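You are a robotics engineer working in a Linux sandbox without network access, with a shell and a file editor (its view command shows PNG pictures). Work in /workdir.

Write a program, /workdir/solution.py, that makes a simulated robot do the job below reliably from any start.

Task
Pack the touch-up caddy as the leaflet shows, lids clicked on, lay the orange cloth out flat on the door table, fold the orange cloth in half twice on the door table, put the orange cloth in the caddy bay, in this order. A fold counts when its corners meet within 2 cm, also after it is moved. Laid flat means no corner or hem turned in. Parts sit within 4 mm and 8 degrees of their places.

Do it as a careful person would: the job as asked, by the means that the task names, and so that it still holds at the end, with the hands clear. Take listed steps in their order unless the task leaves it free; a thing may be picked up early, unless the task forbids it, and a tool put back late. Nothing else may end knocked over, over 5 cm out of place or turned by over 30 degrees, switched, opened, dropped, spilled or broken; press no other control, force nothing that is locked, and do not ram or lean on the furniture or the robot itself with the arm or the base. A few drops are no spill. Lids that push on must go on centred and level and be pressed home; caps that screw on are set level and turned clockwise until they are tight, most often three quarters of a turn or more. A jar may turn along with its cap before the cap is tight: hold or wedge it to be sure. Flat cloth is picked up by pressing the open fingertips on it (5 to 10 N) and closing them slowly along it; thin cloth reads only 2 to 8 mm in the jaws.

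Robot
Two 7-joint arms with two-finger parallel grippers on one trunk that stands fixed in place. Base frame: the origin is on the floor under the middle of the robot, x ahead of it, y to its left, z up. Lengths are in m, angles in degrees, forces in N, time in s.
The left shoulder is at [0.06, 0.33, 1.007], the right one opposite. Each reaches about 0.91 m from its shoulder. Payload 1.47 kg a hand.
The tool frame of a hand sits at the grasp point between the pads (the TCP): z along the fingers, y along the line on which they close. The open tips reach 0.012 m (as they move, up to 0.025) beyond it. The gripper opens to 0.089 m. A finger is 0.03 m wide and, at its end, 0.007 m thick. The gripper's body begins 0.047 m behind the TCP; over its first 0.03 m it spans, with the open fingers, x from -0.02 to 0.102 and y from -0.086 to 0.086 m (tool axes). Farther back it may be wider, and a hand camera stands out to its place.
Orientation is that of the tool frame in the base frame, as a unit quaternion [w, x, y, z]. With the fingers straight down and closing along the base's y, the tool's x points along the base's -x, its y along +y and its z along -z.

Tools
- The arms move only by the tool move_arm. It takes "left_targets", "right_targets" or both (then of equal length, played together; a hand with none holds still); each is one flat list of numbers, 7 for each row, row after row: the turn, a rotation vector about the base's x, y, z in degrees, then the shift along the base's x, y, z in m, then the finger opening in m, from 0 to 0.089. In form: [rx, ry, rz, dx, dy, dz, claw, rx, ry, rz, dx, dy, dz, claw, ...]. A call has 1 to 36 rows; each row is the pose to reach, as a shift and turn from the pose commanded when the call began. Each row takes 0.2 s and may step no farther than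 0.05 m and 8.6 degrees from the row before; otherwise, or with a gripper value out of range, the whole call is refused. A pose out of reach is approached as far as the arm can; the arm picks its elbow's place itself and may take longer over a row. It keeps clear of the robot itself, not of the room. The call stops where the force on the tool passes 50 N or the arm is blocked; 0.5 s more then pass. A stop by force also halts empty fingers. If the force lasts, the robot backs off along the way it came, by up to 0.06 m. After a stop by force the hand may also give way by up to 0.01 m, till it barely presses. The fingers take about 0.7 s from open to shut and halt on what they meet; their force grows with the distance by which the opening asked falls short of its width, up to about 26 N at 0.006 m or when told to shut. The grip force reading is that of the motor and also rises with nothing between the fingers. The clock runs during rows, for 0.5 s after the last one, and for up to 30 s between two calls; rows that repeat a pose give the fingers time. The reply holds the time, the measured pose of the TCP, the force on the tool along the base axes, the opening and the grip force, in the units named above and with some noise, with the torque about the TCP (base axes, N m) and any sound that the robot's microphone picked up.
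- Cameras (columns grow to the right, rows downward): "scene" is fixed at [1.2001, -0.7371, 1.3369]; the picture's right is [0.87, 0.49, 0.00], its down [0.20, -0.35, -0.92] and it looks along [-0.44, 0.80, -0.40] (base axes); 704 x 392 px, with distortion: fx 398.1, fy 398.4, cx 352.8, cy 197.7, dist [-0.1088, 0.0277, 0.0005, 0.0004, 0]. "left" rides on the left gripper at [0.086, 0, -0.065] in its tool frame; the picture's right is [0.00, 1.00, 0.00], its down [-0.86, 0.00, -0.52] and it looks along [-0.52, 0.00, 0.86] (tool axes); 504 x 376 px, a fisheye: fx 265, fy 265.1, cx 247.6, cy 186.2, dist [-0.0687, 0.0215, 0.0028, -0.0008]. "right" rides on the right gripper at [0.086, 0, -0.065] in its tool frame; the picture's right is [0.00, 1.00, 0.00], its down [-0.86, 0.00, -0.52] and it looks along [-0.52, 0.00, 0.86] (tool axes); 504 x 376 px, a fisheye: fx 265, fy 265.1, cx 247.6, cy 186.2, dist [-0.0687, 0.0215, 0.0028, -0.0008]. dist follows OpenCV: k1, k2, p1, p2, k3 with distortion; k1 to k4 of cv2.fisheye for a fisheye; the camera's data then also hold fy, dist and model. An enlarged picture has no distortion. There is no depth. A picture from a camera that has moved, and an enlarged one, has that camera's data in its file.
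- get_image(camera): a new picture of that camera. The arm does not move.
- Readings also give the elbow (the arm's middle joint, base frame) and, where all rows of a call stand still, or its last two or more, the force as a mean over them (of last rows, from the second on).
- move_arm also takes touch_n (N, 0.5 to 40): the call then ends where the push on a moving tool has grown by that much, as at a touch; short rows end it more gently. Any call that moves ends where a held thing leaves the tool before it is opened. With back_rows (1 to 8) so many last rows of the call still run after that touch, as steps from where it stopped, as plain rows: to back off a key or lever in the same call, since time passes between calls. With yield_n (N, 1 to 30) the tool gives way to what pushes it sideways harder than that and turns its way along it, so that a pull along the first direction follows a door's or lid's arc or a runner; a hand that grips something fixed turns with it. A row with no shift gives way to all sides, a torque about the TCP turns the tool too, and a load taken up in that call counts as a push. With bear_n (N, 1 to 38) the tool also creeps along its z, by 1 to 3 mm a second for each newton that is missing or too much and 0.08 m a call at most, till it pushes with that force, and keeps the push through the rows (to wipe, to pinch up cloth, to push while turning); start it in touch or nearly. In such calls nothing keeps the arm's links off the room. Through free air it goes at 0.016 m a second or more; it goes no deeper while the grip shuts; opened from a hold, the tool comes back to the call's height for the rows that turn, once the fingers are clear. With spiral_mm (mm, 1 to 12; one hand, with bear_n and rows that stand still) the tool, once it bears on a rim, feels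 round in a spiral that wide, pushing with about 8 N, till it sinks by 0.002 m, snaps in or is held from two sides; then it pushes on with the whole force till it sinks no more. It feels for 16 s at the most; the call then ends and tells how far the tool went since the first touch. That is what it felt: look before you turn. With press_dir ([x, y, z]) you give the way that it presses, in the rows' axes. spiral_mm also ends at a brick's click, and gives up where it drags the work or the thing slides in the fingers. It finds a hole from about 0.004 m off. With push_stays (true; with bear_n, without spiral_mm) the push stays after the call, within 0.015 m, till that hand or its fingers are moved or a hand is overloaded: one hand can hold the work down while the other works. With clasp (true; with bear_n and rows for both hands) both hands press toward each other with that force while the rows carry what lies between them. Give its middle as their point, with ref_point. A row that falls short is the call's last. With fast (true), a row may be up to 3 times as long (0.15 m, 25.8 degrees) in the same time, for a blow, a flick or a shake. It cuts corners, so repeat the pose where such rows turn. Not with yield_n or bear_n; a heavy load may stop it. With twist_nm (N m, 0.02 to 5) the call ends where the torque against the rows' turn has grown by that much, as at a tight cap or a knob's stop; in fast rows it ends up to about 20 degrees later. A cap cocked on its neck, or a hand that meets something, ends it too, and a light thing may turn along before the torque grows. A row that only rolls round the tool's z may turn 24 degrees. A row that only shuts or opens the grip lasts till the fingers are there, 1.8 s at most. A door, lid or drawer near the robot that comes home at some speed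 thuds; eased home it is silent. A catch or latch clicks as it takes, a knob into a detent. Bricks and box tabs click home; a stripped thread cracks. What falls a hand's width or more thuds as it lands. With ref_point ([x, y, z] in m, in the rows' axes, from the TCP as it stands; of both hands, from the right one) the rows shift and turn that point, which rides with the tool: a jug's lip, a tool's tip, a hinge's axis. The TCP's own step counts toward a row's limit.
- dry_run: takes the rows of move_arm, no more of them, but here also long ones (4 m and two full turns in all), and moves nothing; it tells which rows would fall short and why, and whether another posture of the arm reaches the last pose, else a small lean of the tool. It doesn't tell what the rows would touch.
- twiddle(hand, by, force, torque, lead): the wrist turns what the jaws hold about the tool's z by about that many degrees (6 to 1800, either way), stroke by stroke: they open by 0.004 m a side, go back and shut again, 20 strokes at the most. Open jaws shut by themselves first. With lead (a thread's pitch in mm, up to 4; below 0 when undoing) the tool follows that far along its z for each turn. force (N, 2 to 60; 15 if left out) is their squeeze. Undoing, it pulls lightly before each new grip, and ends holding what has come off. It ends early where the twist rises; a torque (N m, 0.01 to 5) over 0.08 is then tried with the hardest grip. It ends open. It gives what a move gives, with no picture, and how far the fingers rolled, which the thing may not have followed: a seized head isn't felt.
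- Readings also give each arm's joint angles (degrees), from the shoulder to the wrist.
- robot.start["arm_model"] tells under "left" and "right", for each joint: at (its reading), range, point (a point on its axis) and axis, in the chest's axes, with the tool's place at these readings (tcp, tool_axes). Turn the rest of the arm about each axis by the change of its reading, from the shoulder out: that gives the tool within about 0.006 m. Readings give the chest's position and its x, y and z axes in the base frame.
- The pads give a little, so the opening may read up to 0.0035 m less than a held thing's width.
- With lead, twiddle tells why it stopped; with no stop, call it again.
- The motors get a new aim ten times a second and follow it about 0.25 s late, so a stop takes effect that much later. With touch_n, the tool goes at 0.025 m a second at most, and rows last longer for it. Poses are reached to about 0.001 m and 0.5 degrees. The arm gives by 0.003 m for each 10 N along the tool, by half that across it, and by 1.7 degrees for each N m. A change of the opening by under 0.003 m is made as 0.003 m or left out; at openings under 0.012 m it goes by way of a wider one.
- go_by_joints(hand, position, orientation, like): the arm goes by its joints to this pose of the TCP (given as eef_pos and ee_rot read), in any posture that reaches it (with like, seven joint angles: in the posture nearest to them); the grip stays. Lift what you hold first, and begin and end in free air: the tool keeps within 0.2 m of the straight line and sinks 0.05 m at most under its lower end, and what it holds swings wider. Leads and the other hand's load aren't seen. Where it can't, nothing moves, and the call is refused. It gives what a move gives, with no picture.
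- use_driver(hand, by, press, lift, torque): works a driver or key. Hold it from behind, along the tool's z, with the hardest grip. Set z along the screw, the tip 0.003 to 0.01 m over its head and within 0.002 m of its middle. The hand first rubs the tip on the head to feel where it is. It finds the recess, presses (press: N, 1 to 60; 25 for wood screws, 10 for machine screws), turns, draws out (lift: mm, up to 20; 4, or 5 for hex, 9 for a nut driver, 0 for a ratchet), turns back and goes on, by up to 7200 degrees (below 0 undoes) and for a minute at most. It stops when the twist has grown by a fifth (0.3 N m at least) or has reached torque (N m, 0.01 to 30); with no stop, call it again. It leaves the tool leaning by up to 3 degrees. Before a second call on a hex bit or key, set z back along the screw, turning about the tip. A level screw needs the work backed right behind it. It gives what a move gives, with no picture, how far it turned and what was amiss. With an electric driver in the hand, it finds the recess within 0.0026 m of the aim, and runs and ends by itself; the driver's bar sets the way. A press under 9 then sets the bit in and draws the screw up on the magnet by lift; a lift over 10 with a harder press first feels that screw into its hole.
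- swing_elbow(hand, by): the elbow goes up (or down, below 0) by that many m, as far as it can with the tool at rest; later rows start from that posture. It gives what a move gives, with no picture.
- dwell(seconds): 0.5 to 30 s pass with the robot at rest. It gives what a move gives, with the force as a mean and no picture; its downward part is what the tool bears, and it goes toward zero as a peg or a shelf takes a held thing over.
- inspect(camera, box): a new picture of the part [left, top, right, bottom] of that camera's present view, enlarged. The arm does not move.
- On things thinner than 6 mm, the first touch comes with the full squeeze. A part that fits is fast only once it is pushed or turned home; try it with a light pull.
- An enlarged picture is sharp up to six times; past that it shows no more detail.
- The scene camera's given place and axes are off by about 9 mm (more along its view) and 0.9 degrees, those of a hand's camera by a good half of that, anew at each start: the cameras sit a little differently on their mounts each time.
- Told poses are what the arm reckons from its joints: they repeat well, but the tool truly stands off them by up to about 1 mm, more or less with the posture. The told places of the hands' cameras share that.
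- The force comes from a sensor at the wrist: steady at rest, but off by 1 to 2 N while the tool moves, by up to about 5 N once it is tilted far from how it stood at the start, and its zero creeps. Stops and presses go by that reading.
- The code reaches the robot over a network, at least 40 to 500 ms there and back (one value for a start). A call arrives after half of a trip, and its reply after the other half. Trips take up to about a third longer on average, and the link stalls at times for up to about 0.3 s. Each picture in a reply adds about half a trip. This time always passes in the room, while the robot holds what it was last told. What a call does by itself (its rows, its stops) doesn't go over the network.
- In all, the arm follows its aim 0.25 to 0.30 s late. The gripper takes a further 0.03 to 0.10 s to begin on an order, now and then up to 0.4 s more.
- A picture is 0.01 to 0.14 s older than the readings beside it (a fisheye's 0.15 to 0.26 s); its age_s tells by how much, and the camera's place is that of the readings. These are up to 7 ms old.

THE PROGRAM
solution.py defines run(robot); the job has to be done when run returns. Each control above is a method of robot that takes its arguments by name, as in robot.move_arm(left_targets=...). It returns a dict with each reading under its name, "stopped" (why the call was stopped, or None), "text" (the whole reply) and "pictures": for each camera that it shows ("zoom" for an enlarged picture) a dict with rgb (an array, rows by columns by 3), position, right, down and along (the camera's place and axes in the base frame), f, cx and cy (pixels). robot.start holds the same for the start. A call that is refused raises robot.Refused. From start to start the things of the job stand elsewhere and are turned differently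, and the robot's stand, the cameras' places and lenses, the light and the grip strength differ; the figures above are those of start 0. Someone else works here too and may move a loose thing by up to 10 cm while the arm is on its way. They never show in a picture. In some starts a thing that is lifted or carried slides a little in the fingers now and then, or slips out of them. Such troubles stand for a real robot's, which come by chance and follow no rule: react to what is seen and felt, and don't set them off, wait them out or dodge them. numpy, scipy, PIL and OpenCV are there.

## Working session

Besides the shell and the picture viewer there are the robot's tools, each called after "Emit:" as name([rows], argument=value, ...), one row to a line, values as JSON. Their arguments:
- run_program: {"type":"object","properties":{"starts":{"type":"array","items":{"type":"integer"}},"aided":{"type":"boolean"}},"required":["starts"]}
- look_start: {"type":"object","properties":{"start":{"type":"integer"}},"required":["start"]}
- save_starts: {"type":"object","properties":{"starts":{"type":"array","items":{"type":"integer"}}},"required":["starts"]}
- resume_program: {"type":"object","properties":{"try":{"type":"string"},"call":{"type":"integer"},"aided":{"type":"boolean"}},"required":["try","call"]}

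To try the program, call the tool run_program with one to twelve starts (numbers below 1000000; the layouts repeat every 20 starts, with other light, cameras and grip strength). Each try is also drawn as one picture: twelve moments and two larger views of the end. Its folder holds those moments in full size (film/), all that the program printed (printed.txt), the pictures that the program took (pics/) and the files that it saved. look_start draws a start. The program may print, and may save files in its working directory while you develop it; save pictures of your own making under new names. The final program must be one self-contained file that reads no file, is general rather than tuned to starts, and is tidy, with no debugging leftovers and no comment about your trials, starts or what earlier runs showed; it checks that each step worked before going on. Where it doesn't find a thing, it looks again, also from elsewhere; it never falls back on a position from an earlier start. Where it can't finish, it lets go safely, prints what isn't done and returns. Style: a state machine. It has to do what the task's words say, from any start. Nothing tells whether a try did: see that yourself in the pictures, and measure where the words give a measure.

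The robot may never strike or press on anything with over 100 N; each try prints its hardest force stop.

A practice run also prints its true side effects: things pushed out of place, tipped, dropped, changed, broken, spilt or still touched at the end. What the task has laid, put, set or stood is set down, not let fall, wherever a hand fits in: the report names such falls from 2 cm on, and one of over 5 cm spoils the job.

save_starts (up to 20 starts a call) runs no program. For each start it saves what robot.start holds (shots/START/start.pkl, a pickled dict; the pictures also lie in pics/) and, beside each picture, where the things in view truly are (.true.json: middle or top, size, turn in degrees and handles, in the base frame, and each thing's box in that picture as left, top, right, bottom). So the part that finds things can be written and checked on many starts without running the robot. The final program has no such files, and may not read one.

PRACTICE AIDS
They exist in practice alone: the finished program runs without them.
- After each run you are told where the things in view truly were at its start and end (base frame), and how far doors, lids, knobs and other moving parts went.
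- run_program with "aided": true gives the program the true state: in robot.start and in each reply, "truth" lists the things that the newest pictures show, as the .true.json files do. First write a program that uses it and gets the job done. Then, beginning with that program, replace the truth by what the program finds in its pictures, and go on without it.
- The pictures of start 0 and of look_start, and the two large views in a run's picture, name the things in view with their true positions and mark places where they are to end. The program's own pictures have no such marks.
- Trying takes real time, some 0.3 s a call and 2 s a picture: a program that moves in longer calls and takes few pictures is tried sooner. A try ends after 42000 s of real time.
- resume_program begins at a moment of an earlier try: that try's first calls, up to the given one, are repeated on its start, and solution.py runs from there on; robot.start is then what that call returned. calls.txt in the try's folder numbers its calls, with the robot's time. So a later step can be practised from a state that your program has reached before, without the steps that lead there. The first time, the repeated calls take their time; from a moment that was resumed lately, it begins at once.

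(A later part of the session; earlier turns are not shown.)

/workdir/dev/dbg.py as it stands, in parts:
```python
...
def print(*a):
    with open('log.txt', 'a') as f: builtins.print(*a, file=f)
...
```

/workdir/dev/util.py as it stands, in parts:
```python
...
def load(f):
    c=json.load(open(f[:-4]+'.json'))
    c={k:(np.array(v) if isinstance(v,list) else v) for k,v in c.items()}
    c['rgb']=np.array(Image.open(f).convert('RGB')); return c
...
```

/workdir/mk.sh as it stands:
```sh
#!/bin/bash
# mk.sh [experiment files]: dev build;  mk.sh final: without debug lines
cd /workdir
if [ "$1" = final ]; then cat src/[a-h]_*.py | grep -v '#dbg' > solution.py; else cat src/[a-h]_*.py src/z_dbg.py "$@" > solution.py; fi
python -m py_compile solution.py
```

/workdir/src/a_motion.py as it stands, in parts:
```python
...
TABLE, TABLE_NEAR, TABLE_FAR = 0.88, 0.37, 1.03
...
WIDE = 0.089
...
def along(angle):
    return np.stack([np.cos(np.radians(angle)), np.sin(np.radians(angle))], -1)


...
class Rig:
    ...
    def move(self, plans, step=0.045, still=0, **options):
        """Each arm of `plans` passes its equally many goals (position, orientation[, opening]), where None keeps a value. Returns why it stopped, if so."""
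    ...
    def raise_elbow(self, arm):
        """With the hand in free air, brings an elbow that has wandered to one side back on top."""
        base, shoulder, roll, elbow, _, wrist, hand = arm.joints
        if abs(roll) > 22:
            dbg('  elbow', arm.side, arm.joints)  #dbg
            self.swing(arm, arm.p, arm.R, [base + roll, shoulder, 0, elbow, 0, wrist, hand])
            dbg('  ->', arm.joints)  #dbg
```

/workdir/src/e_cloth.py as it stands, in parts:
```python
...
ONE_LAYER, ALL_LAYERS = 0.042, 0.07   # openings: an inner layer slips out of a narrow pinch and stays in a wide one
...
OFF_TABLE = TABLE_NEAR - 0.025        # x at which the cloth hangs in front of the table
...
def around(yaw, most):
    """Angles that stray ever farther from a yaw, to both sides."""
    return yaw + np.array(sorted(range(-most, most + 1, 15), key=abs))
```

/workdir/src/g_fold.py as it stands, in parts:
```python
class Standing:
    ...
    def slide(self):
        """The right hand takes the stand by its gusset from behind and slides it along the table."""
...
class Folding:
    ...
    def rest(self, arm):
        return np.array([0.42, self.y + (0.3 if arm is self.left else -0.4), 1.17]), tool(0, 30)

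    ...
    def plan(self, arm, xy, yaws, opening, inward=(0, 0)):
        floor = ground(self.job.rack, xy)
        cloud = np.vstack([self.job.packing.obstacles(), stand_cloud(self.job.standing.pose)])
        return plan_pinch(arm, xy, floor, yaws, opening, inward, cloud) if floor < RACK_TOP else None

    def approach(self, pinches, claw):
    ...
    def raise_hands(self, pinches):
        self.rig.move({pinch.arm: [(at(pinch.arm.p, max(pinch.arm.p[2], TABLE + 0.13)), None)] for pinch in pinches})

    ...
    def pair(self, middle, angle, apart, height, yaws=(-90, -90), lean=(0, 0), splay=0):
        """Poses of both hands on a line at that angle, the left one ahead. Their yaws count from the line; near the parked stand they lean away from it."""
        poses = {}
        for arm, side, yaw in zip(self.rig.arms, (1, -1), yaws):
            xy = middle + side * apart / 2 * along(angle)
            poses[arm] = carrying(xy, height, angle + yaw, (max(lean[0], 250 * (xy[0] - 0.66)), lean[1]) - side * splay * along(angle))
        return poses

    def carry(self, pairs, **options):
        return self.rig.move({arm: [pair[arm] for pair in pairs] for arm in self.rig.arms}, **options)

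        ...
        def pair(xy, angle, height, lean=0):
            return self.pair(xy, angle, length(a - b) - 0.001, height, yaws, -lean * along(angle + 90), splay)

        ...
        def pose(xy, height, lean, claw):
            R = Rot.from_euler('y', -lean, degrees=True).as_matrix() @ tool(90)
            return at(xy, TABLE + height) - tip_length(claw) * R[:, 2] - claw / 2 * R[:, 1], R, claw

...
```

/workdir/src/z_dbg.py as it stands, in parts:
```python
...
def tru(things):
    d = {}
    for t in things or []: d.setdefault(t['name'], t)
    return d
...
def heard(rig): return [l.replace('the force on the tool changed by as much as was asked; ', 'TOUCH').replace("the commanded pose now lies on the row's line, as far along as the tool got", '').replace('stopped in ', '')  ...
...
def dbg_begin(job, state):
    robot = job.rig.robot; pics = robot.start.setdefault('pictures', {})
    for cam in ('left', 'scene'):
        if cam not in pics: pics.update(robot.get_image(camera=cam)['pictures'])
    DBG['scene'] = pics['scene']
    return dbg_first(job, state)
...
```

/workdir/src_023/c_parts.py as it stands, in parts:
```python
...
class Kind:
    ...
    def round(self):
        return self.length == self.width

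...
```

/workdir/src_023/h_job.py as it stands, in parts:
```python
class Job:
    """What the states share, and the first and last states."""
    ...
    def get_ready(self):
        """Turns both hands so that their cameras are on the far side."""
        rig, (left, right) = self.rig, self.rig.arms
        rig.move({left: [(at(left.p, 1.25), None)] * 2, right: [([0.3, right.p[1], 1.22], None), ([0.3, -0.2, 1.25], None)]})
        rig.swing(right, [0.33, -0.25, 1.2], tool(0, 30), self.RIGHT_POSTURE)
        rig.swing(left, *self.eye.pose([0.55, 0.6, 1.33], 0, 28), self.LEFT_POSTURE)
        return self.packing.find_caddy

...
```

Emit:
run_program(starts=[4], aided=true)

```text
start 4: the program ran to its end; ended at 22 s after 29 calls; force stops 0; side effects: none; picture: runs/026_start4/film.png
truly, at the start (base frame, m): white touch-up jar middle [0.47, 0.748, 0.906], turned 90.0 degrees; white wax stick middle [0.59, 0.68, 0.892], turned 90.0 degrees; sage touch-up jar middle [0.47, 0.612, 0.906], turned 90.0 degrees; sage wax stick middle [0.613, 0.806, 0.887], turned -2.0 degrees; walnut touch-up jar middle [0.47, 0.68, 0.906], turned 90.0 degrees; walnut wax stick middle [0.59, 0.612, 0.892], turned 90.0 degrees; stain marker middle [0.5, 0.646, 0.921], turned 90.0 degrees; jar lid middle [0.53, 0.612, 0.891], turned 90.0 degrees; jar lid middle [0.53, 0.68, 0.891], turned 90.0 degrees; jar lid middle [0.53, 0.748, 0.891], turned 90.0 degrees; orange cloth middle [0.735, 0.378, 0.9], its own corners [[0.754, 0.342, 0.881], [0.822, 0.417, 0.881], [0.772, 0.451, 0.926], [0.63, 0.272, 0.881]], 28% lying open; door table top [0.7, 0.5, 0.88], turned 90.0 degrees; caddy bay top [0.53, 0.68, 0.885], turned 90.0 degrees; leaflet middle [0.508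, 0.084, 1.013], turned 92.0 degrees; teal t-shirt middle [0.556, -0.252, 0.918], its own corners (two of the hem, then the upper outer ends) [[0.637, -0.264, 0.882], [0.548, -0.279, 0.881], [0.537, -0.152, 0.881], [0.61, -0.327, 0.882]], the middle of its top edge [0.468, -0.192, 0.882], 16% lying open
truly, at the end (base frame, m): white touch-up jar middle [0.47, 0.748, 0.906], turned 90.0 degrees; white wax stick middle [0.59, 0.68, 0.892], turned 90.0 degrees; sage touch-up jar middle [0.47, 0.612, 0.906], turned 90.0 degrees; sage wax stick middle [0.613, 0.806, 0.887], turned -2.0 degrees; walnut touch-up jar middle [0.47, 0.68, 0.906], turned 90.0 degrees; walnut wax stick middle [0.59, 0.612, 0.892], turned 90.0 degrees; stain marker middle [0.5, 0.646, 0.921], turned 90.0 degrees; jar lid middle [0.53, 0.612, 0.891], turned 90.0 degrees; jar lid middle [0.53, 0.68, 0.891], turned 90.0 degrees; jar lid middle [0.53, 0.748, 0.891], turned 90.0 degrees; orange cloth middle [0.735, 0.378, 0.9], its own corners [[0.754, 0.342, 0.881], [0.822, 0.417, 0.881], [0.772, 0.451, 0.926], [0.63, 0.272, 0.881]], 28% lying open; door table top [0.7, 0.5, 0.88], turned 90.0 degrees; caddy bay top [0.53, 0.68, 0.885], turned 90.0 degrees; teal t-shirt middle [0.556, -0.252, 0.918], its own corners (two of the hem, then the upper outer ends) [[0.637, -0.264, 0.882], [0.548, -0.279, 0.881], [0.537, -0.152, 0.881], [0.61, -0.327, 0.882]], the middle of its top edge [0.468, -0.192, 0.882], 16% lying open; leaflet middle [0.508, 0.084, 1.013], turned 92.0 degrees
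[-16.1, -19.1, 37.3, 91.2, 2.0, 79.6, 22.3] [30.1, -44.8, -11.6, 130.5, -19.5, 65.8, 23.3]
fold2 0 120 | every row is in reach
fold2 0 112 | every row is in reach
fold2 0 128 | every row is in reach
fold2 4 120 | every row is in reach
fold2 4 112 | every row is in reach
fold2 4 128 | every row is in reach
fold2 8 120 | every row is in reach
fold2 8 112 | every row is in reach
fold2 8 128 | every row is in reach
fold2 12 120 | every row is in reach
fold2 12 112 | every row is in reach
fold2 12 128 | every row is in reach
comb 0.21 | every row is in reach
toward 0.21 | every row is in reach
comb 0.17 | every row is in reach
toward 0.17 | every row is in reach
comb 0.36 | every row is in reach
toward 0.36 | every row is in reach
[(np.int64(-90), np.float64(20.0)), (np.int64(-90), np.float64(0.0))]
right hem 0 | every row is in reach
[(np.int64(-80), np.float64(12.0)), (np.int64(-80), np.float64(0.0))]
right hem 10 | every row is in reach
[(np.int64(-85), np.float64(20.0)), (np.int64(-100), np.float64(0.0))]
right hem -10 | every row is in reach
lane -120 | every row is in reach
lane -90 | every row is in reach
lane 90 | every row is in reach
lane 120 | every row is in reach
```

```bash
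cd /workdir; cat > dev/x8.py <<'EOF'
def run(robot):
    global TABLE
    job = Job(robot); dbg_begin(job, None); rig = job.rig; F = job.folding; L, R = rig.arms; S = job.standing
    t = tru(robot.start['truth'])['leaflet']
    job.get_ready()
    job.rack = np.array([0.655, 0.68, 0]); S.home = S.pose = np.array([*t['centre'][:2], t['yaw'] - 90]); Y = F.y
    S.goal = np.array([S.PARKED, S.home[1] + 0.015, 0]); S.slide()
    TABLE += 0.012
    def look():
        rig.move({L: [(*job.eye.pose([0.52, Y, 1.36], 0, 26), WIDE)], R: [(*F.rest(R), WIDE)]}, still=1)
        for arm in rig.arms: rig.raise_elbow(arm)
    def say(tag, r): print(tag, r, np.round(L.joints).astype(int), np.round(R.joints).astype(int), str(heard(rig))[:200])
    c = np.array([0.583, Y - 0.015])
    for splay in (0, 5, 10):
        look(); line = 120
        a, b = c + 0.063 * along(line), c - 0.063 * along(line)
        ps = [F.plan(arm, xy, [line + yaw], 0.07) for arm, xy, yaw in zip(rig.arms, (a, b), (0, -180))]
        for q in ps: q.tilt = -splay
        say('fold2 %d approach' % splay, F.approach(ps, 0.07))
        end = np.array([0.41 + 0.035, Y - 0.03]); start = end + (0.185, 0)
        say(' carry', F.carry([F.pair(c, line, 0.125, 0.15, (0, -180), splay=splay), F.pair(start, 90, 0.125, 0.15, (0, -180), splay=splay), F.pair(end, 90, 0.125, 0.011, (0, -180), (35, 0), splay)]))
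        F.raise_hands(ps)
    look()
    m = np.array([0.575, Y - 0.143]); ang = 0; a, b = m + 0.125 * along(ang), m - 0.125 * along(ang); yaws = around(ang - 90, 45)
    ps = [F.plan(L, a, yaws, ONE_LAYER, b - a), F.plan(R, b, yaws, ONE_LAYER, a - b)]
    say('right hem', F.approach(ps, 0.04)); top = np.array([0.45, Y])
    say(' carry', F.carry([F.pair((m + top) / 2, (ang + 90) / 2, 0.2, 0.2), F.pair(top, 90, 0.2, 0.335)]))
    drop = 0.3
    path = [(OFF_TABLE, drop + 0.03), (OFF_TABLE, drop - 0.1), (0.41, drop - 0.1), (0.36 + drop, 0.025), (0.42 + drop, 0.008)]
    say('comb', F.carry([F.pair(np.array([x, Y]), 90, 0.2, h) for x, h in path]))
    path = [(0.69, 0.335), (0.78, drop + 0.03), (0.768, drop), (0.78 - drop, 0.025), (0.7 - drop, 0.008)]
    say('toward', F.carry([F.pair(np.array([x, Y]), 90, 0.2, h, lean=(10, 0)) for x, h in path]))
    F.raise_hands(ps); look()
EOF
./mk.sh dev/x8.py
```

```text
(no output)
```

Emit:
run_program(starts=[40], aided=true)

```text
start 40: the program ran to its end; ended at 117 s after 33 calls; force stops 0; side effects: none; picture: runs/027_start40/film.png
truly, at the start (base frame, m): white touch-up jar middle [0.47, 0.748, 0.906], turned 90.0 degrees; white wax stick middle [0.59, 0.68, 0.892], turned 90.0 degrees; sage touch-up jar middle [0.47, 0.612, 0.906], turned 90.0 degrees; sage wax stick middle [0.59, 0.748, 0.892], turned 90.0 degrees; walnut touch-up jar middle [0.47, 0.68, 0.906], turned 90.0 degrees; walnut wax stick middle [0.59, 0.612, 0.892], turned 90.0 degrees; stain marker middle [0.5, 0.646, 0.921], turned 90.0 degrees; jar lid middle [0.53, 0.612, 0.891], turned 90.0 degrees; jar lid middle [0.53, 0.68, 0.891], turned 90.0 degrees; jar lid middle [0.53, 0.748, 0.891], turned 90.0 degrees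; orange cloth middle [0.712, 0.401, 0.9], its own corners [[0.725, 0.372, 0.881], [0.796, 0.436, 0.882], [0.734, 0.47, 0.916], [0.613, 0.295, 0.881]], 27% lying open; door table top [0.7, 0.5, 0.88], turned 90.0 degrees; caddy bay top [0.53, 0.68, 0.885], turned 90.0 degrees; leaflet middle [0.491, 0.071, 1.013], turned 90.0 degrees; teal t-shirt middle [0.556, -0.252, 0.918], its own corners (two of the hem, then the upper outer ends) [[0.637, -0.264, 0.882], [0.548, -0.279, 0.881], [0.537, -0.152, 0.881], [0.61, -0.327, 0.882]], the middle of its top edge [0.468, -0.192, 0.882], 16% lying open
truly, at the end (base frame, m): white touch-up jar middle [0.47, 0.748, 0.906], turned 90.0 degrees; white wax stick middle [0.59, 0.68, 0.892], turned 90.0 degrees; sage touch-up jar middle [0.47, 0.612, 0.906], turned 90.0 degrees; sage wax stick middle [0.59, 0.748, 0.892], turned 90.0 degrees; walnut touch-up jar middle [0.47, 0.68, 0.906], turned 90.0 degrees; walnut wax stick middle [0.59, 0.612, 0.892], turned 90.0 degrees; stain marker middle [0.5, 0.646, 0.921], turned 90.0 degrees; jar lid middle [0.53, 0.612, 0.891], turned 90.0 degrees; jar lid middle [0.53, 0.68, 0.891], turned 90.0 degrees; jar lid middle [0.53, 0.748, 0.891], turned 90.0 degrees; orange cloth middle [0.712, 0.401, 0.9], its own corners [[0.725, 0.372, 0.881], [0.796, 0.436, 0.882], [0.734, 0.47, 0.916], [0.612, 0.295, 0.881]], 27% lying open; door table top [0.7, 0.5, 0.88], turned 90.0 degrees; caddy bay top [0.53, 0.68, 0.885], turned 90.0 degrees; teal t-shirt middle [0.556, -0.252, 0.918], its own corners (two of the hem, then the upper outer ends) [[0.637, -0.264, 0.882], [0.548, -0.279, 0.881], [0.537, -0.152, 0.881], [0.61, -0.327, 0.882]], the middle of its top edge [0.468, -0.192, 0.882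], 16% lying open
fold2 0 approach True [ 11  12  10 107  -2  61 142] [34 43 -1 60  1 77 93] []
 carry None [  4 -24  27 158 -29  15 148] [141  35 -92 137  19  23 129] []
fold2 5 approach True [ 24   9  -4 111   5  56 136] [20 44 20 60 -9 77 97] []
 carry None [ 12 -23  15 160 -32  10 148] [143  32 -94 140  22  17 127] []
fold2 10 approach True [ 32   7 -15 116  11  51 131] [19 44 19 60 -3 77 94] []
 carry None [ 16 -23   9 163 -29   4 143] [144  32 -93 142  37  12 115] []
right hem True [ 29  52 -14  48  35  74 -77] [ -4   6  42 115  -5  61 130] []
 carry None [ 56  -3 -36  71  -1 111  19] [ 15  24  48  42 -21 115  50] []
comb None [ 43  37 -42  87  27  52  -4] [ 13  52  32  55 -35  67  43] []
toward None [ 60 -32 -37 150 -30  50  45] [  1  -1  46 127 -10  47  54] []
```

```bash
cd /workdir; cat runs/027_start40/log.txt | cut -c1-300
```

```text
gusset 0.0029
  elbow left [-16.0, -17.2, 39.8, 89.2, 0.0, 80.3, 24.9]
  -> [20.7, -12.4, 12.6, 89.0, -11.7, 81.2, 33.0]
  elbow right [143.9, 50.9, -155.6, 130.0, 28.2, 69.4, -18.5]
  -> [9.4, -43.7, -1.0, 131.2, -5.4, 63.2, 9.8]
  elbow right [143.7, 51.1, -155.4, 130.0, 28.4, 69.3, -18.6]
  -> [9.5, -43.8, -1.1, 131.5, -5.4, 62.7, 9.5]
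  elbow right [143.3, 51.2, -155.2, 130.0, 28.6, 69.7, -19.1]
  -> [9.3, -43.6, -1.0, 131.3, -5.1, 63.0, 9.4]
  elbow left [65.2, -13.0, -23.3, 88.2, -21.9, 84.0, 39.9]
  -> [30.9, -11.8, 4.1, 88.6, -13.7, 81.8, 34.3]
```

```bash
cd /workdir; for s in 21 22 26 32; do echo == $s; awk '/^> note_place/{exit} {print}' runs/023_start$s/log.txt | grep -vE "^   (rack|peck|thumb|lifted|at|seated)|^rack|^  File|^    " | cut -c1-260 | awk '{ if ($1=="loose") print substr($0,1,200); else print }' | head -42; done
```

```text
== 21
> get_ready 0.0
loose [('lid', 'black', [0.529, 0.749, 0.0]), ('lid', 'black', [0.531, 0.613, 0.0]), ('lid', 'black', [0.531, 0.681, 0.0]), ('jar', 'white', [0.473, 0.747, 0.0]), ('jar', 'sage', [0.471, 0.613, 0.0]),
== stick white 31.8
   held False 0.0481 [-0.456  0.677 -0.391] [ 0.2 -0.1  0.2]
== stick sage 52.2
   held False 0.0481 [-0.25  -0.053  0.734] [0.4 0.1 0.4]
== stick walnut 73.8
   held False 0.0143 [-0.153 -0.4   -0.932] [0.  0.  0.5]
== jar white 90.9
   held False 0.0348 [-0.183  0.031  0.064] [0.2 0.2 1.6]
== jar sage 109.5
   held False 0.0348 [-0.713  0.574 -0.236] [ 0.   0.2 -0.5]
  !move 120.1 {'left': array([ 0.,  0., -0.])} ['stopped in row 11 (left hand): the held thing left the tool; the commanded pose is now the measured one']
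   CARRY stopped in row 11 (left hand): the held thing left the tool; the commanded pose is now the measured one 0.0259
   PUT BACK 0.0259
loose [('lid', 'black', [0.531, 0.614, 0.0]), ('lid', 'black', [0.529, 0.75, 0.0]), ('lid', 'black', [0.529, 0.682, 0.0]), ('jar', 'sage', [0.649, 0.681, 0.0]), ('jar', 'walnut', [0.471, 0.682, 0.0]),
== jar sage 127.9
   GONE
loose [('lid', 'black', [0.531, 0.614, 0.0]), ('lid', 'black', [0.531, 0.75, 0.0]), ('lid', 'black', [0.531, 0.682, 0.0]), ('jar', 'sage', [0.649, 0.682, 0.0]), ('jar', 'walnut', [0.471, 0.682, 0.0]),
== jar sage 134.4
   GONE
loose [('lid', 'black', [0.531, 0.614, 0.0]), ('lid', 'black', [0.529, 0.748, 0.0]), ('lid', 'black', [0.531, 0.682, 0.0]), ('jar', 'sage', [0.649, 0.68, 0.0]), ('jar', 'walnut', [0.471, 0.682, 0.0]),
== jar sage 141.1
   GONE
loose [('lid', 'black', [0.529, 0.748, 0.0]), ('lid', 'black', [0.529, 0.614, 0.0]), ('lid', 'black', [0.529, 0.682, 0.0]), ('jar', 'sage', [0.649, 0.68, 0.0]), ('jar', 'walnut', [0.469, 0.682, 0.0]),
== jar sage 147.8
   GONE
loose [('lid', 'black', [0.529, 0.748, 0.0]), ('lid', 'black', [0.529, 0.614, 0.0]), ('lid', 'black', [0.529, 0.682, 0.0]), ('jar', 'sage', [0.649, 0.681, 0.0]), ('jar', 'walnut', [0.469, 0.682, 0.0])
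== jar sage 154.6
   GONE
loose [('lid', 'black', [0.531, 0.614, 0.0]), ('lid', 'black', [0.529, 0.748, 0.0]), ('lid', 'black', [0.531, 0.682, 0.0]), ('jar', 'sage', [0.649, 0.68, 0.0]), ('jar', 'walnut', [0.471, 0.682, 0.0]),
== jar walnut 161.4
   held False 0.0348 [-0.182  0.178 -1.226] [ 0.1  0.1 -0.4]
  !move 170.8 {'left': array([-114.,  -42.,   55.])} ['stopped in row 6 (left hand): the held thing left the tool; the commanded pose is now the measured one']
   CARRY stopped in row 6 (left hand): the held thing left the tool; the commanded pose is now the measured one 0.0259
   PUT BACK 0.0259
loose [('lid', 'black', [0.529, 0.748, 0.0]), ('lid', 'black', [0.531, 0.614, 0.0]), ('lid', 'black', [0.529, 0.68, 0.0]), ('jar', 'sage', [0.649, 0.68, 0.0]), ('jar', 'walnut', [0.473, 0.712, 0.0]), 
== jar walnut 178.3
   held False 0.0343 [-0.134 -0.003 -1.326] [-0.1  0.1  0.1]
ERROR Traceback (most recent call last):
<run_path>.Trouble: the sage jar could not be packed

== 22
> get_ready 0.0
loose [('lid', 'black', [0.53, 0.698, 0.0]), ('lid', 'black', [0.532, 0.562, 0.0]), ('lid', 'black', [0.53, 0.63, 0.0]), ('jar', 'white', [0.472, 0.698, 0.0]), ('jar', 'sage', [0.472, 0.562, 0.0]), ('
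== stick white 34.4
   held False 0.0481 [-0.23   0.089 -0.949] [-0.3  0.1  0.4]
== stick walnut 51.1
   held False 0.0143 [-0.49   0.254  0.377] [-0.5 -0.3  1.2]
== stick sage 69.1
   nudge [-0.008 -0.013  0.   ] [ 0.451 -0.084 -0.083] [-0.3  0.1  1.1]
   nudged [ -6.749 -12.584   0.117] [-0.2  0.8  2.3]
loose [('lid', 'black', [0.53, 0.698, 0.0]), ('lid', 'black', [0.53, 0.562, 0.0]), ('lid', 'black', [0.53, 0.63, 0.0]), ('jar', 'white', [0.47, 0.696, 0.0]), ('jar', 'sage', [0.47, 0.562, 0.0]), ('jar
== stick sage 85.1
   held False 0.0143 [-0.783  0.587 -0.263] [-0.1  0.3  0.9]
== jar sage 116.0
   held False 0.0348 [0.456 0.19  0.164] [-0.2  0.3  0.7]
  !move 126.9 {'left': array([-84., -31.,  54.])} ['stopped in row 7 (left hand): the held thing left the tool; the commanded pose is now the measured one']
   CARRY stopped in row 7 (left hand): the held thing left the tool; the commanded pose is now the measured one 0.0268
   PUT BACK 0.0268
loose [('lid', 'black', [0.53, 0.698, 0.0]), ('lid', 'black', [0.592, 0.72, 0.0]), ('lid', 'black', [0.524, 0.572, 0.0]), ('jar', 'white', [0.472, 0.696, 0.0]), ('jar', 'walnut', [0.47, 0.63, 0.0]), (
== jar white 133.9
   held False 0.0348 [-0.399  0.46   0.964] [-0.2  0.3  0.5]
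== jar walnut 153.3
   held False 0.0343 [-0.391 -0.902 -0.369] [-0.2  0.   0.7]
loose [('lid', 'black', [0.524, 0.572, 0.0]), ('lid', 'black', [0.532, 0.698, 0.0]), ('lid', 'black', [0.594, 0.722, 0.0]), ('marker', 'walnut', [0.516, 0.676, 0.0])]
loose [('lid', 'black', [0.531, 0.696, 0.0]), ('lid', 'black', [0.523, 0.572, 0.0]), ('lid', 'black', [0.399, 0.312, 0.0]), ('marker', 'walnut', [0.517, 0.64, 0.0])]
loose [('lid', 'black', [0.53, 0.696, 0.0]), ('lid', 'black', [0.522, 0.57, 0.0]), ('lid', 'black', [0.592, 0.72, 0.0]), ('marker', 'walnut', [0.516, 0.658, 0.0])]
ERROR Traceback (most recent call last):
<run_path>.Trouble: the sage jar could not be packed

== 26
> get_ready 0.0
loose [('lid', 'black', [0.529, 0.749, 0.0]), ('lid', 'black', [0.529, 0.613, 0.0]), ('lid', 'black', [0.529, 0.681, 0.0]), ('jar', 'white', [0.473, 0.747, 0.0]), ('jar', 'sage', [0.471, 0.613, 0.0]),
== stick white 39.0
   held False 0.048 [0.035 0.306 0.709] [ 0.4  0.4 -0.4]
== stick sage 65.5
   held False 0.0144 [ 0.151 -0.404  0.275] [ 1.4  0.8 -0.2]
== stick walnut 87.0
   held False 0.0144 [0.297 0.305 0.368] [-1.8 -0.5  0.8]
== jar white 110.1
   held False 0.0348 [-0.989  0.246 -1.036] [-0.3  0.2  0.3]
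== jar sage 133.9
   held False 0.0344 [-0.169 -0.921  0.364] [0.  0.5 0.1]
   PUT BACK 0.0344
  !move 190.3 {'left': array([187.,  66.,  61.])} []
   CARRY fell short 0.0344
  !move 192.3 {'left': array([ -1.,  -0., -27.])} []
  !move 193.8 {'left': array([ 157.,   -3., -187.])} []
loose [('lid', 'black', [0.535, 0.617, 0.0]), ('lid', 'black', [0.535, 0.681, 0.0]), ('lid', 'black', [0.533, 0.747, 0.0]), ('jar', 'sage', [0.667, 0.684, 0.0]), ('marker', 'walnut', [0.535, 0.655, 0.
== jar sage 197.8
   GONE
loose [('lid', 'black', [0.529, 0.681, 0.0]), ('lid', 'black', [0.529, 0.749, 0.0]), ('lid', 'black', [0.529, 0.613, 0.0]), ('jar', 'sage', [0.65, 0.681, 0.0]), ('jar', 'walnut', [0.469, 0.681, 0.0]),
== jar sage 207.2
   GONE
loose [('lid', 'black', [0.529, 0.748, 0.0]), ('lid', 'black', [0.529, 0.614, 0.0]), ('lid', 'black', [0.529, 0.682, 0.0]), ('jar', 'sage', [0.649, 0.682, 0.0]), ('jar', 'walnut', [0.471, 0.682, 0.0])
== jar sage 217.3
   GONE
loose [('lid', 'black', [0.529, 0.613, 0.0]), ('lid', 'black', [0.529, 0.681, 0.0]), ('lid', 'black', [0.529, 0.749, 0.0]), ('jar', 'sage', [0.649, 0.681, 0.0]), ('jar', 'walnut', [0.471, 0.681, 0.0])
== jar sage 226.9
   GONE
loose [('lid', 'black', [0.529, 0.749, 0.0]), ('lid', 'black', [0.529, 0.681, 0.0]), ('lid', 'black', [0.529, 0.613, 0.0]), ('jar', 'sage', [0.65, 0.681, 0.0]), ('jar', 'walnut', [0.469, 0.681, 0.0]),
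== jar sage 236.6
   GONE
loose [('lid', 'black', [0.529, 0.749, 0.0]), ('lid', 'black', [0.529, 0.613, 0.0]), ('lid', 'black', [0.529, 0.681, 0.0]), ('jar', 'sage', [0.649, 0.682, 0.0]), ('jar', 'walnut', [0.469, 0.681, 0.0])
== jar walnut 246.6
   held False 0.0348 [0.28  0.322 0.774] [ 1.   0.6 -0.2]
ERROR Traceback (most recent call last):
<run_path>.Trouble: the sage jar could not be packed

== 32
> get_ready 0.0
loose [('lid', 'black', [0.529, 0.562, 0.0]), ('lid', 'black', [0.527, 0.698, 0.0]), ('lid', 'black', [0.529, 0.63, 0.0]), ('jar', 'white', [0.471, 0.696, 0.0]), ('jar', 'sage', [0.469, 0.562, 0.0]), 
== stick white 39.6
   held False 0.0479 [-0.145  0.059 -0.549] [0.  0.1 0.1]
== stick walnut 58.3
   held False 0.0145 [-0.151 -0.17   0.177] [-0.2  0.1  0.4]
  !move 71.5 {'left': array([-54., -68.,  -0.])} ['stopped in row 5 (left hand): the held thing left the tool; the commanded pose is now the measured one']
   CARRY stopped in row 5 (left hand): the held thing left the tool; the commanded pose is now the measured one 0.0053
   PUT BACK 0.0053
loose [('lid', 'black', [0.529, 0.698, 0.0]), ('lid', 'black', [0.529, 0.562, 0.0]), ('lid', 'black', [0.529, 0.63, 0.0]), ('jar', 'white', [0.471, 0.696, 0.0]), ('jar', 'sage', [0.469, 0.562, 0.0]), 
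== stick walnut 83.4
   held False 0.0479 [-0.106 -0.076 -0.518] [0.2 0.1 0.1]
== stick sage 101.3
   held False 0.0396 [1.014 0.11  0.624] [0.  0.2 0.1]
  !move 115.5 {'left': array([ 139.,  139., -195.])} []
loose [('lid', 'black', [0.534, 0.631, 0.0]), ('jar', 'white', [0.472, 0.699, 0.0]), ('marker', 'walnut', [0.456, 0.719, 0.0]), ('stick', 'sage', [0.698, 0.829, 72.0])]
== stick sage 121.7
   held False 0.0479 [-0.098  0.247  0.477] [0.  0.2 0.4]
== jar white 175.8
   held False 0.0348 [-0.463 -0.314  0.587] [-0.1  0.3  0.5]
  !move 189.6 {'left': array([-153.,  117.,   54.])} ['stopped in row 5 (left hand): the held thing left the tool; the commanded pose is now the measured one']
   CARRY stopped in row 5 (left hand): the held thing left the tool; the commanded pose is now the measured one 0.0272
   PUT BACK 0.0272
loose [('lid', 'black', [0.528, 0.698, 0.0]), ('lid', 'black', [0.528, 0.564, 0.0]), ('lid', 'black', [0.528, 0.63, 0.0]), ('jar', 'white', [0.464, 0.692, 0.0]), ('jar', 'sage', [0.468, 0.562, 0.0]), 
== jar sage 200.8
   held False 0.0343 [-0.044  0.054  0.064] [0.1 0.  0.2]
== jar walnut 223.0
   held False 0.0343 [ 0.61  -0.565 -1.369] [ 0.3 -0.2  0.3]
== jar white 246.4
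   held False 0.0343 [-0.467  0.064 -1.636] [-0.1  0.2  0.3]
  !move 260.1 {'left': array([ 1.,  0., 46.])} ['stopped in row 11 (left hand): the held thing left the tool; the commanded pose is now the measured one']
   CARRY stopped in row 11 (left hand): the held thing left the tool; the commanded pose is now the measured one 0.0269
   PUT BACK 0.0269
loose [('lid', 'black', [0.528, 0.697, 0.0]), ('lid', 'black', [0.528, 0.563, 0.0]), ('lid', 'black', [0.528, 0.629, 0.0]), ('jar', 'white', [0.552, 0.597, 0.0]), ('marker', 'walnut', [0.5, 0.597, 0.0
== jar white 268.5
   held False 0.0485 [ 0.087 -0.678  0.064] [-0.1  0.2  0.1]
loose [('lid', 'black', [0.528, 0.698, 0.0]), ('lid', 'black', [0.53, 0.562, 0.0]), ('lid', 'black', [0.53, 0.63, 0.0]), ('jar', 'white', [0.562, 0.594, 0.0]), ('marker', 'walnut', [0.5, 0.596, 0.0])]
== jar white 286.1
   held False 0.0479 [0.093 0.931 0.164] [0.  0.  0.3]
loose [('lid', 'black', [0.528, 0.698, 0.0]), ('lid', 'black', [0.53, 0.63, 0.0]), ('lid', 'black', [0.53, 0.562, 0.0]), ('jar', 'white', [0.554, 0.598, 0.0]), ('marker', 'walnut', [0.5, 0.596, 0.0])]
== jar white 304.0
   held False 0.0479 [-0.432  0.619  0.664] [ 0.  -0.1  0.3]
```

```bash
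cd /workdir; for s in 21 22 26 29 32 37 40; do echo == $s; awk '/^> note_place/{exit} {print}' runs/023_start$s/log.txt | grep -E "^==|peck|held|CARRY" | awk '{ if ($1=="peck") printf "%s ", $0; else printf "\n%s ", $0 }' | sed -e 's/   peck//g' -e "s/\['TOUCH[^]]*\]/T/g" -e 's/  */ /g' | cut -c1-420 | grep -v "^$" | head -24; done | cut -c1-330 | head -120
```

```text
== 21
== stick white 31.8 
 held False 0.0481 [-0.456 0.677 -0.391] [ 0.2 -0.1 0.2] [0. 0.] [0.624 0.341 0.098] 0.0481 ["stopped in row 2 (left hand): the force on the tool changed by as much as was asked; the commanded pose now lies on the row's line, as far along as the tool got"] [0. 0.8] [ 0.239 0.496 -0.002] 0.0481 ["stopped in row 2 (left hand): the
== stick sage 52.2 
 held False 0.0481 [-0.25 -0.053 0.734] [0.4 0.1 0.4] [0. 0.] [1.009 0.71 0.001] 0.0481 ["stopped in row 2 (left hand): the force on the tool changed by as much as was asked; the commanded pose now lies on the row's line, as far along as the tool got"] [0. 0.8] [ 0.593 -0.33 -0.15 ] 0.0481 ["stopped in row 2 (left hand): the for
== stick walnut 73.8 
 held False 0.0143 [-0.153 -0.4 -0.932] [0. 0. 0.5] [0. 0.] [-0.181 -0.033 -2.694] 0.0143 [] 
== jar white 90.9 
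 held False 0.0348 [-0.183 0.031 0.064] [0.2 0.2 1.6] [0. 0.] [ 0.733 0.229 -18.4 ] 0.0348 [] 
== jar sage 109.5 
 held False 0.0348 [-0.713 0.574 -0.236] [ 0. 0.2 -0.5] 
 !move 120.1 {'left': array([ 0., 0., -0.])} ['stopped in row 11 (left hand): the held thing left the tool; the commanded pose is now the measured one'] 
 CARRY stopped in row 11 (left hand): the held thing left the tool; the commanded pose is now the measured one 0.0259 
== jar sage 127.9 
== jar sage 134.4 
== jar sage 141.1 
== jar sage 147.8 
== jar sage 154.6 
== jar walnut 161.4 
 held False 0.0348 [-0.182 0.178 -1.226] [ 0.1 0.1 -0.4] 
 !move 170.8 {'left': array([-114., -42., 55.])} ['stopped in row 6 (left hand): the held thing left the tool; the commanded pose is now the measured one'] 
 CARRY stopped in row 6 (left hand): the held thing left the tool; the commanded pose is now the measured one 0.0259 
== jar walnut 178.3 
 held False 0.0343 [-0.134 -0.003 -1.326] [-0.1 0.1 0.1] [0. 0.] [ 0.161 -0.418 -15.99 ] 0.0343 ["stopped in row 6 (left hand): the force on the tool changed by as much as was asked; the commanded pose now lies on the row's line, as far along as the tool got"] 
== 22
== stick white 34.4 
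 held False 0.0481 [-0.23 0.089 -0.949] [-0.3 0.1 0.4] [0. 0.] [-0.319 0.557 -2.499] 0.0481 [] 
== stick walnut 51.1 
 held False 0.0143 [-0.49 0.254 0.377] [-0.5 -0.3 1.2] [0. 0.] [-0.314 0.313 -3.996] 0.0143 [] 
== stick sage 69.1 
== stick sage 85.1 
 held False 0.0143 [-0.783 0.587 -0.263] [-0.1 0.3 0.9] [0. 0.] [-0.111 0.35 0.101] 0.0143 ["stopped in row 2 (left hand): the force on the tool changed by as much as was asked; the commanded pose now lies on the row's line, as far along as the tool got"] [0. 0.8] [ 0.492 0.15 -0.199] 0.0143 ["stopped in row 2 (left hand): the f
== jar sage 116.0 
 held False 0.0348 [0.456 0.19 0.164] [-0.2 0.3 0.7] 
 !move 126.9 {'left': array([-84., -31., 54.])} ['stopped in row 7 (left hand): the held thing left the tool; the commanded pose is now the measured one'] 
 CARRY stopped in row 7 (left hand): the held thing left the tool; the commanded pose is now the measured one 0.0268 
== jar white 133.9 
 held False 0.0348 [-0.399 0.46 0.964] [-0.2 0.3 0.5] [0. 0.] [ 0.115 -0.342 -18.197] 0.0348 [] 
== jar walnut 153.3 
 held False 0.0343 [-0.391 -0.902 -0.369] [-0.2 0. 0.7] [0. 0.] [ -0.614 0.295 -18.511] 0.0343 [] 
== 26
== stick white 39.0 
 held False 0.048 [0.035 0.306 0.709] [ 0.4 0.4 -0.4] [0. 0.] [0.152 0.815 0. ] 0.048 ["stopped in row 2 (left hand): the force on the tool changed by as much as was asked; the commanded pose now lies on the row's line, as far along as the tool got"] [0. 0.8] [0.253 0.415 0. ] 0.048 ["stopped in row 2 (left hand): the force on t
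== stick sage 65.5 
 held False 0.0144 [ 0.151 -0.404 0.275] [ 1.4 0.8 -0.2] [0. 0.] [ 0.052 0.515 -3.696] 0.0144 [] 
== stick walnut 87.0 
 held False 0.0144 [0.297 0.305 0.368] [-1.8 -0.5 0.8] [0. 0.] [-0.119 0.278 -3.679] 0.0144 [] 
== jar white 110.1 
 held False 0.0348 [-0.989 0.246 -1.036] [-0.3 0.2 0.3] [0. 0.] [ 0.406 0.029 -18.899] 0.0348 [] 
== jar sage 133.9 
 held False 0.0344 [-0.169 -0.921 0.364] [0. 0.5 0.1] [0. 0.] [1.359 1.697 1.495] 0.0344 [] [0. 0.8] [ 1.059 0.097 -0.305] 0.0344 ["stopped in row 3 (left hand): the force on the tool changed by as much as was asked; the commanded pose now lies on the row's line, as far along as the tool got"] [-0. -0.8] [ 1.119 0.284 -0.413] 0.
 CARRY fell short 0.0344 
== jar sage 197.8 
== jar sage 207.2 
== jar sage 217.3 
== jar sage 226.9 
== jar sage 236.6 
== jar walnut 246.6 
 held False 0.0348 [0.28 0.322 0.774] [ 1. 0.6 -0.2] [0. 0.] [ 0.057 -0.137 -2.428] 0.0348 ["stopped in row 3 (left hand): the force on the tool changed by as much as was asked; the commanded pose now lies on the row's line, as far along as the tool got"] [0. 0.8] [-0.243 -1.037 -1.928] 0.0348 ["stopped in row 3 (left hand): the
== 29
== stick white 30.3 
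 held False 0.048 [-0.61 -0.155 -1.449] [-0.1 0.1 -0.2] [0. 0.] [ 0.099 0.107 -0.101] 0.048 ["stopped in row 2 (left hand): the force on the tool changed by as much as was asked; the commanded pose now lies on the row's line, as far along as the tool got"] [0. 0.8] [ 0.149 -0.693 -1.2 ] 0.048 ["stopped in row 2 (left hand): the 
== stick white 74.6 
 held False 0.048 [-0.356 -0.54 -0.349] [-0.1 -0.1 -0.1] [0. 0.] [-0.22 0.731 -0.101] 0.048 ["stopped in row 2 (left hand): the force on the tool changed by as much as was asked; the commanded pose now lies on the row's line, as far along as the tool got"] [0. 0.8] [ 0.48 -0.169 -0.101] 0.048 ["stopped in row 2 (left hand): the 
== stick sage 103.0 
 held False 0.0144 [-1.417 0.414 -0.89 ] [-0.1 0. -0.2] [0. 0.] [ 0.354 0.211 -0.589] 0.0144 ["stopped in row 2 (left hand): the force on the tool changed by as much as was asked; the commanded pose now lies on the row's line, as far along as the tool got"] [0. 0.8] [-0.072 0.404 0.004] 0.0144 ["stopped in row 2 (left hand): the
== stick walnut 125.5 
== stick walnut 131.3 
== stick walnut 136.8 
== stick walnut 142.4 
== stick walnut 147.2 
== stick walnut 152.7 
== 32
== stick white 39.6 
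 held False 0.0479 [-0.145 0.059 -0.549] [0. 0.1 0.1] [0. 0.] [ 0.388 -0.374 -3.7 ] 0.0479 [] 
== stick walnut 58.3 
 held False 0.0145 [-0.151 -0.17 0.177] [-0.2 0.1 0.4] 
 !move 71.5 {'left': array([-54., -68., -0.])} ['stopped in row 5 (left hand): the held thing left the tool; the commanded pose is now the measured one'] 
 CARRY stopped in row 5 (left hand): the held thing left the tool; the commanded pose is now the measured one 0.0053 
== stick walnut 83.4 
 held False 0.0479 [-0.106 -0.076 -0.518] [0.2 0.1 0.1] [0. 0.] [ 0.279 0.437 -3.7 ] 0.0479 [] 
== stick sage 101.3 
 held False 0.0396 [1.014 0.11 0.624] [0. 0.2 0.1] 
== stick sage 121.7 
 held False 0.0479 [-0.098 0.247 0.477] [0. 0.2 0.4] [0. 0.] [-0.173 0.284 -0.283] 0.0479 ["stopped in row 2 (left hand): the force on the tool changed by as much as was asked; the commanded pose now lies on the row's line, as far along as the tool got"] [0. 0.8] [ 0.227 -0.316 -0.283] 0.0479 ["stopped in row 2 (left hand): the 
== jar white 175.8 
 held False 0.0348 [-0.463 -0.314 0.587] [-0.1 0.3 0.5] 
 !move 189.6 {'left': array([-153., 117., 54.])} ['stopped in row 5 (left hand): the held thing left the tool; the commanded pose is now the measured one'] 
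 CARRY stopped in row 5 (left hand): the held thing left the tool; the commanded pose is now the measured one 0.0272 
== jar sage 200.8 
 held False 0.0343 [-0.044 0.054 0.064] [0.1 0. 0.2] [0. 0.] [ 0.018 0.044 -19.099] 0.0343 [] 
== jar walnut 223.0 
 held False 0.0343 [ 0.61 -0.565 -1.369] [ 0.3 -0.2 0.3] [0. 0.] [ 0.004 0.49 -18.898] 0.0343 [] 
== jar white 246.4 
 held False 0.0343 [-0.467 0.064 -1.636] [-0.1 0.2 0.3] 
 !move 260.1 {'left': array([ 1., 0., 46.])} ['stopped in row 11 (left hand): the held thing left the tool; the commanded pose is now the measured one'] 
 CARRY stopped in row 11 (left hand): the held thing left the tool; the commanded pose is now the measured one 0.0269 
== 37
== stick white 36.6 
 held False 0.048 [ 0.005 0.293 -0.991] [-0.1 -0.5 -0.4] [0. 0.] [0.234 0.746 0.4 ] 0.048 ["stopped in row 2 (left hand): the force on the tool changed by as much as was asked; the commanded pose now lies on the row's line, as far along as the tool got"] [0. 0.8] [0.236 0.146 0.4 ] 0.048 ["stopped in row 2 (left hand): the force
== stick sage 60.7 
 held False 0.048 [ 0.242 -0.227 0.072] [-0.2 -0.5 -0.1] [0. 0.] [-0.356 0.313 0.005] 0.048 ["stopped in row 2 (left hand): the force on the tool changed by as much as was asked; the commanded pose now lies on the row's line, as far along as the tool got"] [0. 0.8] [-0.254 -0.287 0.005] 0.048 ["stopped in row 2 (left hand): the 
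== stick walnut 88.9 
 held False 0.0144 [ 0.519 -0.746 0.368] [-0.2 0. 0.1] [0. 0.] [-0.102 0.001 -3.685] 0.0144 [] 
== jar white 109.1 
 held False 0.0344 [ 0.25 -0.813 -0.036] [-0.2 -1. 2. ] [0. 0.] [ -0.433 -0.238 -18.896] 0.0344 [] 
== jar sage 129.9 
 held False 0.0347 [-0.527 0.66 0.464] [ 0.2 -0.4 0.3] [0. 0.] [ 0.03 -0.071 -18.804] 0.0347 [] 
== jar walnut 152.0 
 held False 0.0347 [-0.017 -0.037 -0.026] [-0.1 -0.7 -0.4] [0. 0.] [ 0.021 -0.834 -18.971] 0.0347 [] 
== lid black 171.2 
 held False 0.0368 [-0.375 -0.136 0.575] [ 0.5 -0.4 0.1] [0. 0.] [ 0.244 0.392 -5.599] 0.0368 ["stopped in row 3 (left hand): the force on the tool changed by as much as was asked; the commanded pose now lies on the row's line, as far along as the tool got"] 
== lid black 194.1 
 held False 0.0368 [-0.253 0.452 0.975] [-0.3 -1. 0.3] [0. 0.] [-0.272 0.682 -5.6 ] 0.0368 ["stopped in row 3 (left hand): the force on the tool changed by as much as was asked; the commanded pose now lies on the row's line, as far along as the tool got"] 
== lid black 217.7 
 held False 0.0368 [ 0.195 -0.052 -0.02 ] [ 0.2 -0.5 0. ] [0. 0.] [-0.082 -0.245 -5.793] 0.0368 ["stopped in row 3 (left hand): the force on the tool changed by as much as was asked; the commanded pose now lies on the row's line, as far along as the tool got"] 
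== marker walnut 247.7 
 held False 0.0147 [-0.603 0.087 -0.763] [ 0.6 -0.8 -0.1] 
 CARRY fell short 0.0147 
 CARRY fell short 0.0147 
```

```bash
cd /workdir; ls runs/023_start32/pics | wc -l; ls runs/023_start32/pics | tail -80 | tr '\n' ' '; python - <<'EOF'
import json
t=json.load(open('/workdir/shots/4/pics/000_left.true.json'))
print(json.dumps(t)[:1500])
EOF
```

```text
158
188_zoom.json 188_zoom.png 190_zoom.json 190_zoom.png 197_zoom.json 197_zoom.png 199_zoom.json 199_zoom.png 201_zoom.json 201_zoom.png 208_zoom.json 208_zoom.png 210_zoom.json 210_zoom.png 212_zoom.json 212_zoom.png 219_zoom.json 219_zoom.png 221_zoom.json 221_zoom.png 223_zoom.json 223_zoom.png 225_zoom.json 225_zoom.png 226_zoom.json 226_zoom.png 234_zoom.json 234_zoom.png 235_zoom.json 235_zoom.png 238_zoom.json 238_zoom.png 247_zoom.json 247_zoom.png 249_zoom.json 249_zoom.png 251_zoom.json 251_zoom.png 252_zoom.json 252_zoom.png 260_zoom.json 260_zoom.png 261_zoom.json 261_zoom.png 269_zoom.json 269_zoom.png 270_zoom.json 270_zoom.png 280_zoom.json 280_zoom.png 281_zoom.json 281_zoom.png 291_zoom.json 291_zoom.png 292_zoom.json 292_zoom.png 302_zoom.json 302_zoom.png 303_zoom.json 303_zoom.png 313_zoom.json 313_zoom.png 314_zoom.json 314_zoom.png 324_zoom.json 324_zoom.png 325_zoom.json 325_zoom.png 335_zoom.json 335_zoom.png 336_zoom.json 336_zoom.png 346_zoom.json 346_zoom.png 347_zoom.json 347_zoom.png 351_zoom.json 351_zoom.png 357_zoom.json 357_zoom.png {"time_s": 0.0, "things": [{"name": "white touch-up jar", "centre": [0.47, 0.748, 0.906], "size": [0.035, 0.035, 0.043], "yaw": 90.0, "tilt": 0, "foot_top_z": [0.885, 0.928], "box": [258, 251, 278, 280]}, {"name": "white wax stick", "centre": [0.59, 0.68, 0.892], "size": [0.048, 0.014, 0.014], "yaw": 90.0, "tilt": 0, "foot_top_z": [0.885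, 0.899], "box": [222, 291, 245, 300]}, {"name": "sage touch-up jar", "centre": [0.47, 0.612, 0.906], "size": [0.035, 0.035, 0.043], "yaw": 90.0, "tilt": 0, "foot_top_z": [0.885, 0.928], "box": [184, 250, 206, 279]}, {"name": "sage wax stick", "centre": [0.613, 0.806, 0.887], "size": [0.048, 0.014, 0.014], "yaw": -2.0, "tilt": 0, "foot_top_z": [0.88, 0.894], "box": [285, 290, 294, 307]}, {"name": "walnut touch-up jar", "centre": [0.47, 0.68, 0.906], "size": [0.035, 0.035, 0.043], "yaw": 90.0, "tilt": 0, "foot_top_z": [0.885, 0.928], "box": [221, 251, 241, 280]}, {"name": "walnut wax stick", "centre": [0.59, 0.612, 0.892], "size": [0.048, 0.014, 0.014], "yaw": 90.0, "tilt": 0, "foot_top_z": [0.885, 0.899], "box": [192, 289, 215, 299]}, {"name": "stain marker", "centre": [0.5, 0.646, 0.921], "size": [0.015, 0.015, 0.072], "yaw": 90.0, "tilt": 0, "foot_top_z": [0.885, 0.957], "box": [207, 265, 220, 297]}, {"name": "jar lid", "centre": [0.53, 0.612, 0.891], "size": [0.037, 0.037, 0.012], "yaw": 90.0, "tilt": 0, "foot_top_z": [0.885, 0.897], "box": [191, 271, 209, 286]}, {"name": "jar lid", "centre": [0.53, 0.68, 0.891], "size": [0.037, 0.037, 0.01
```

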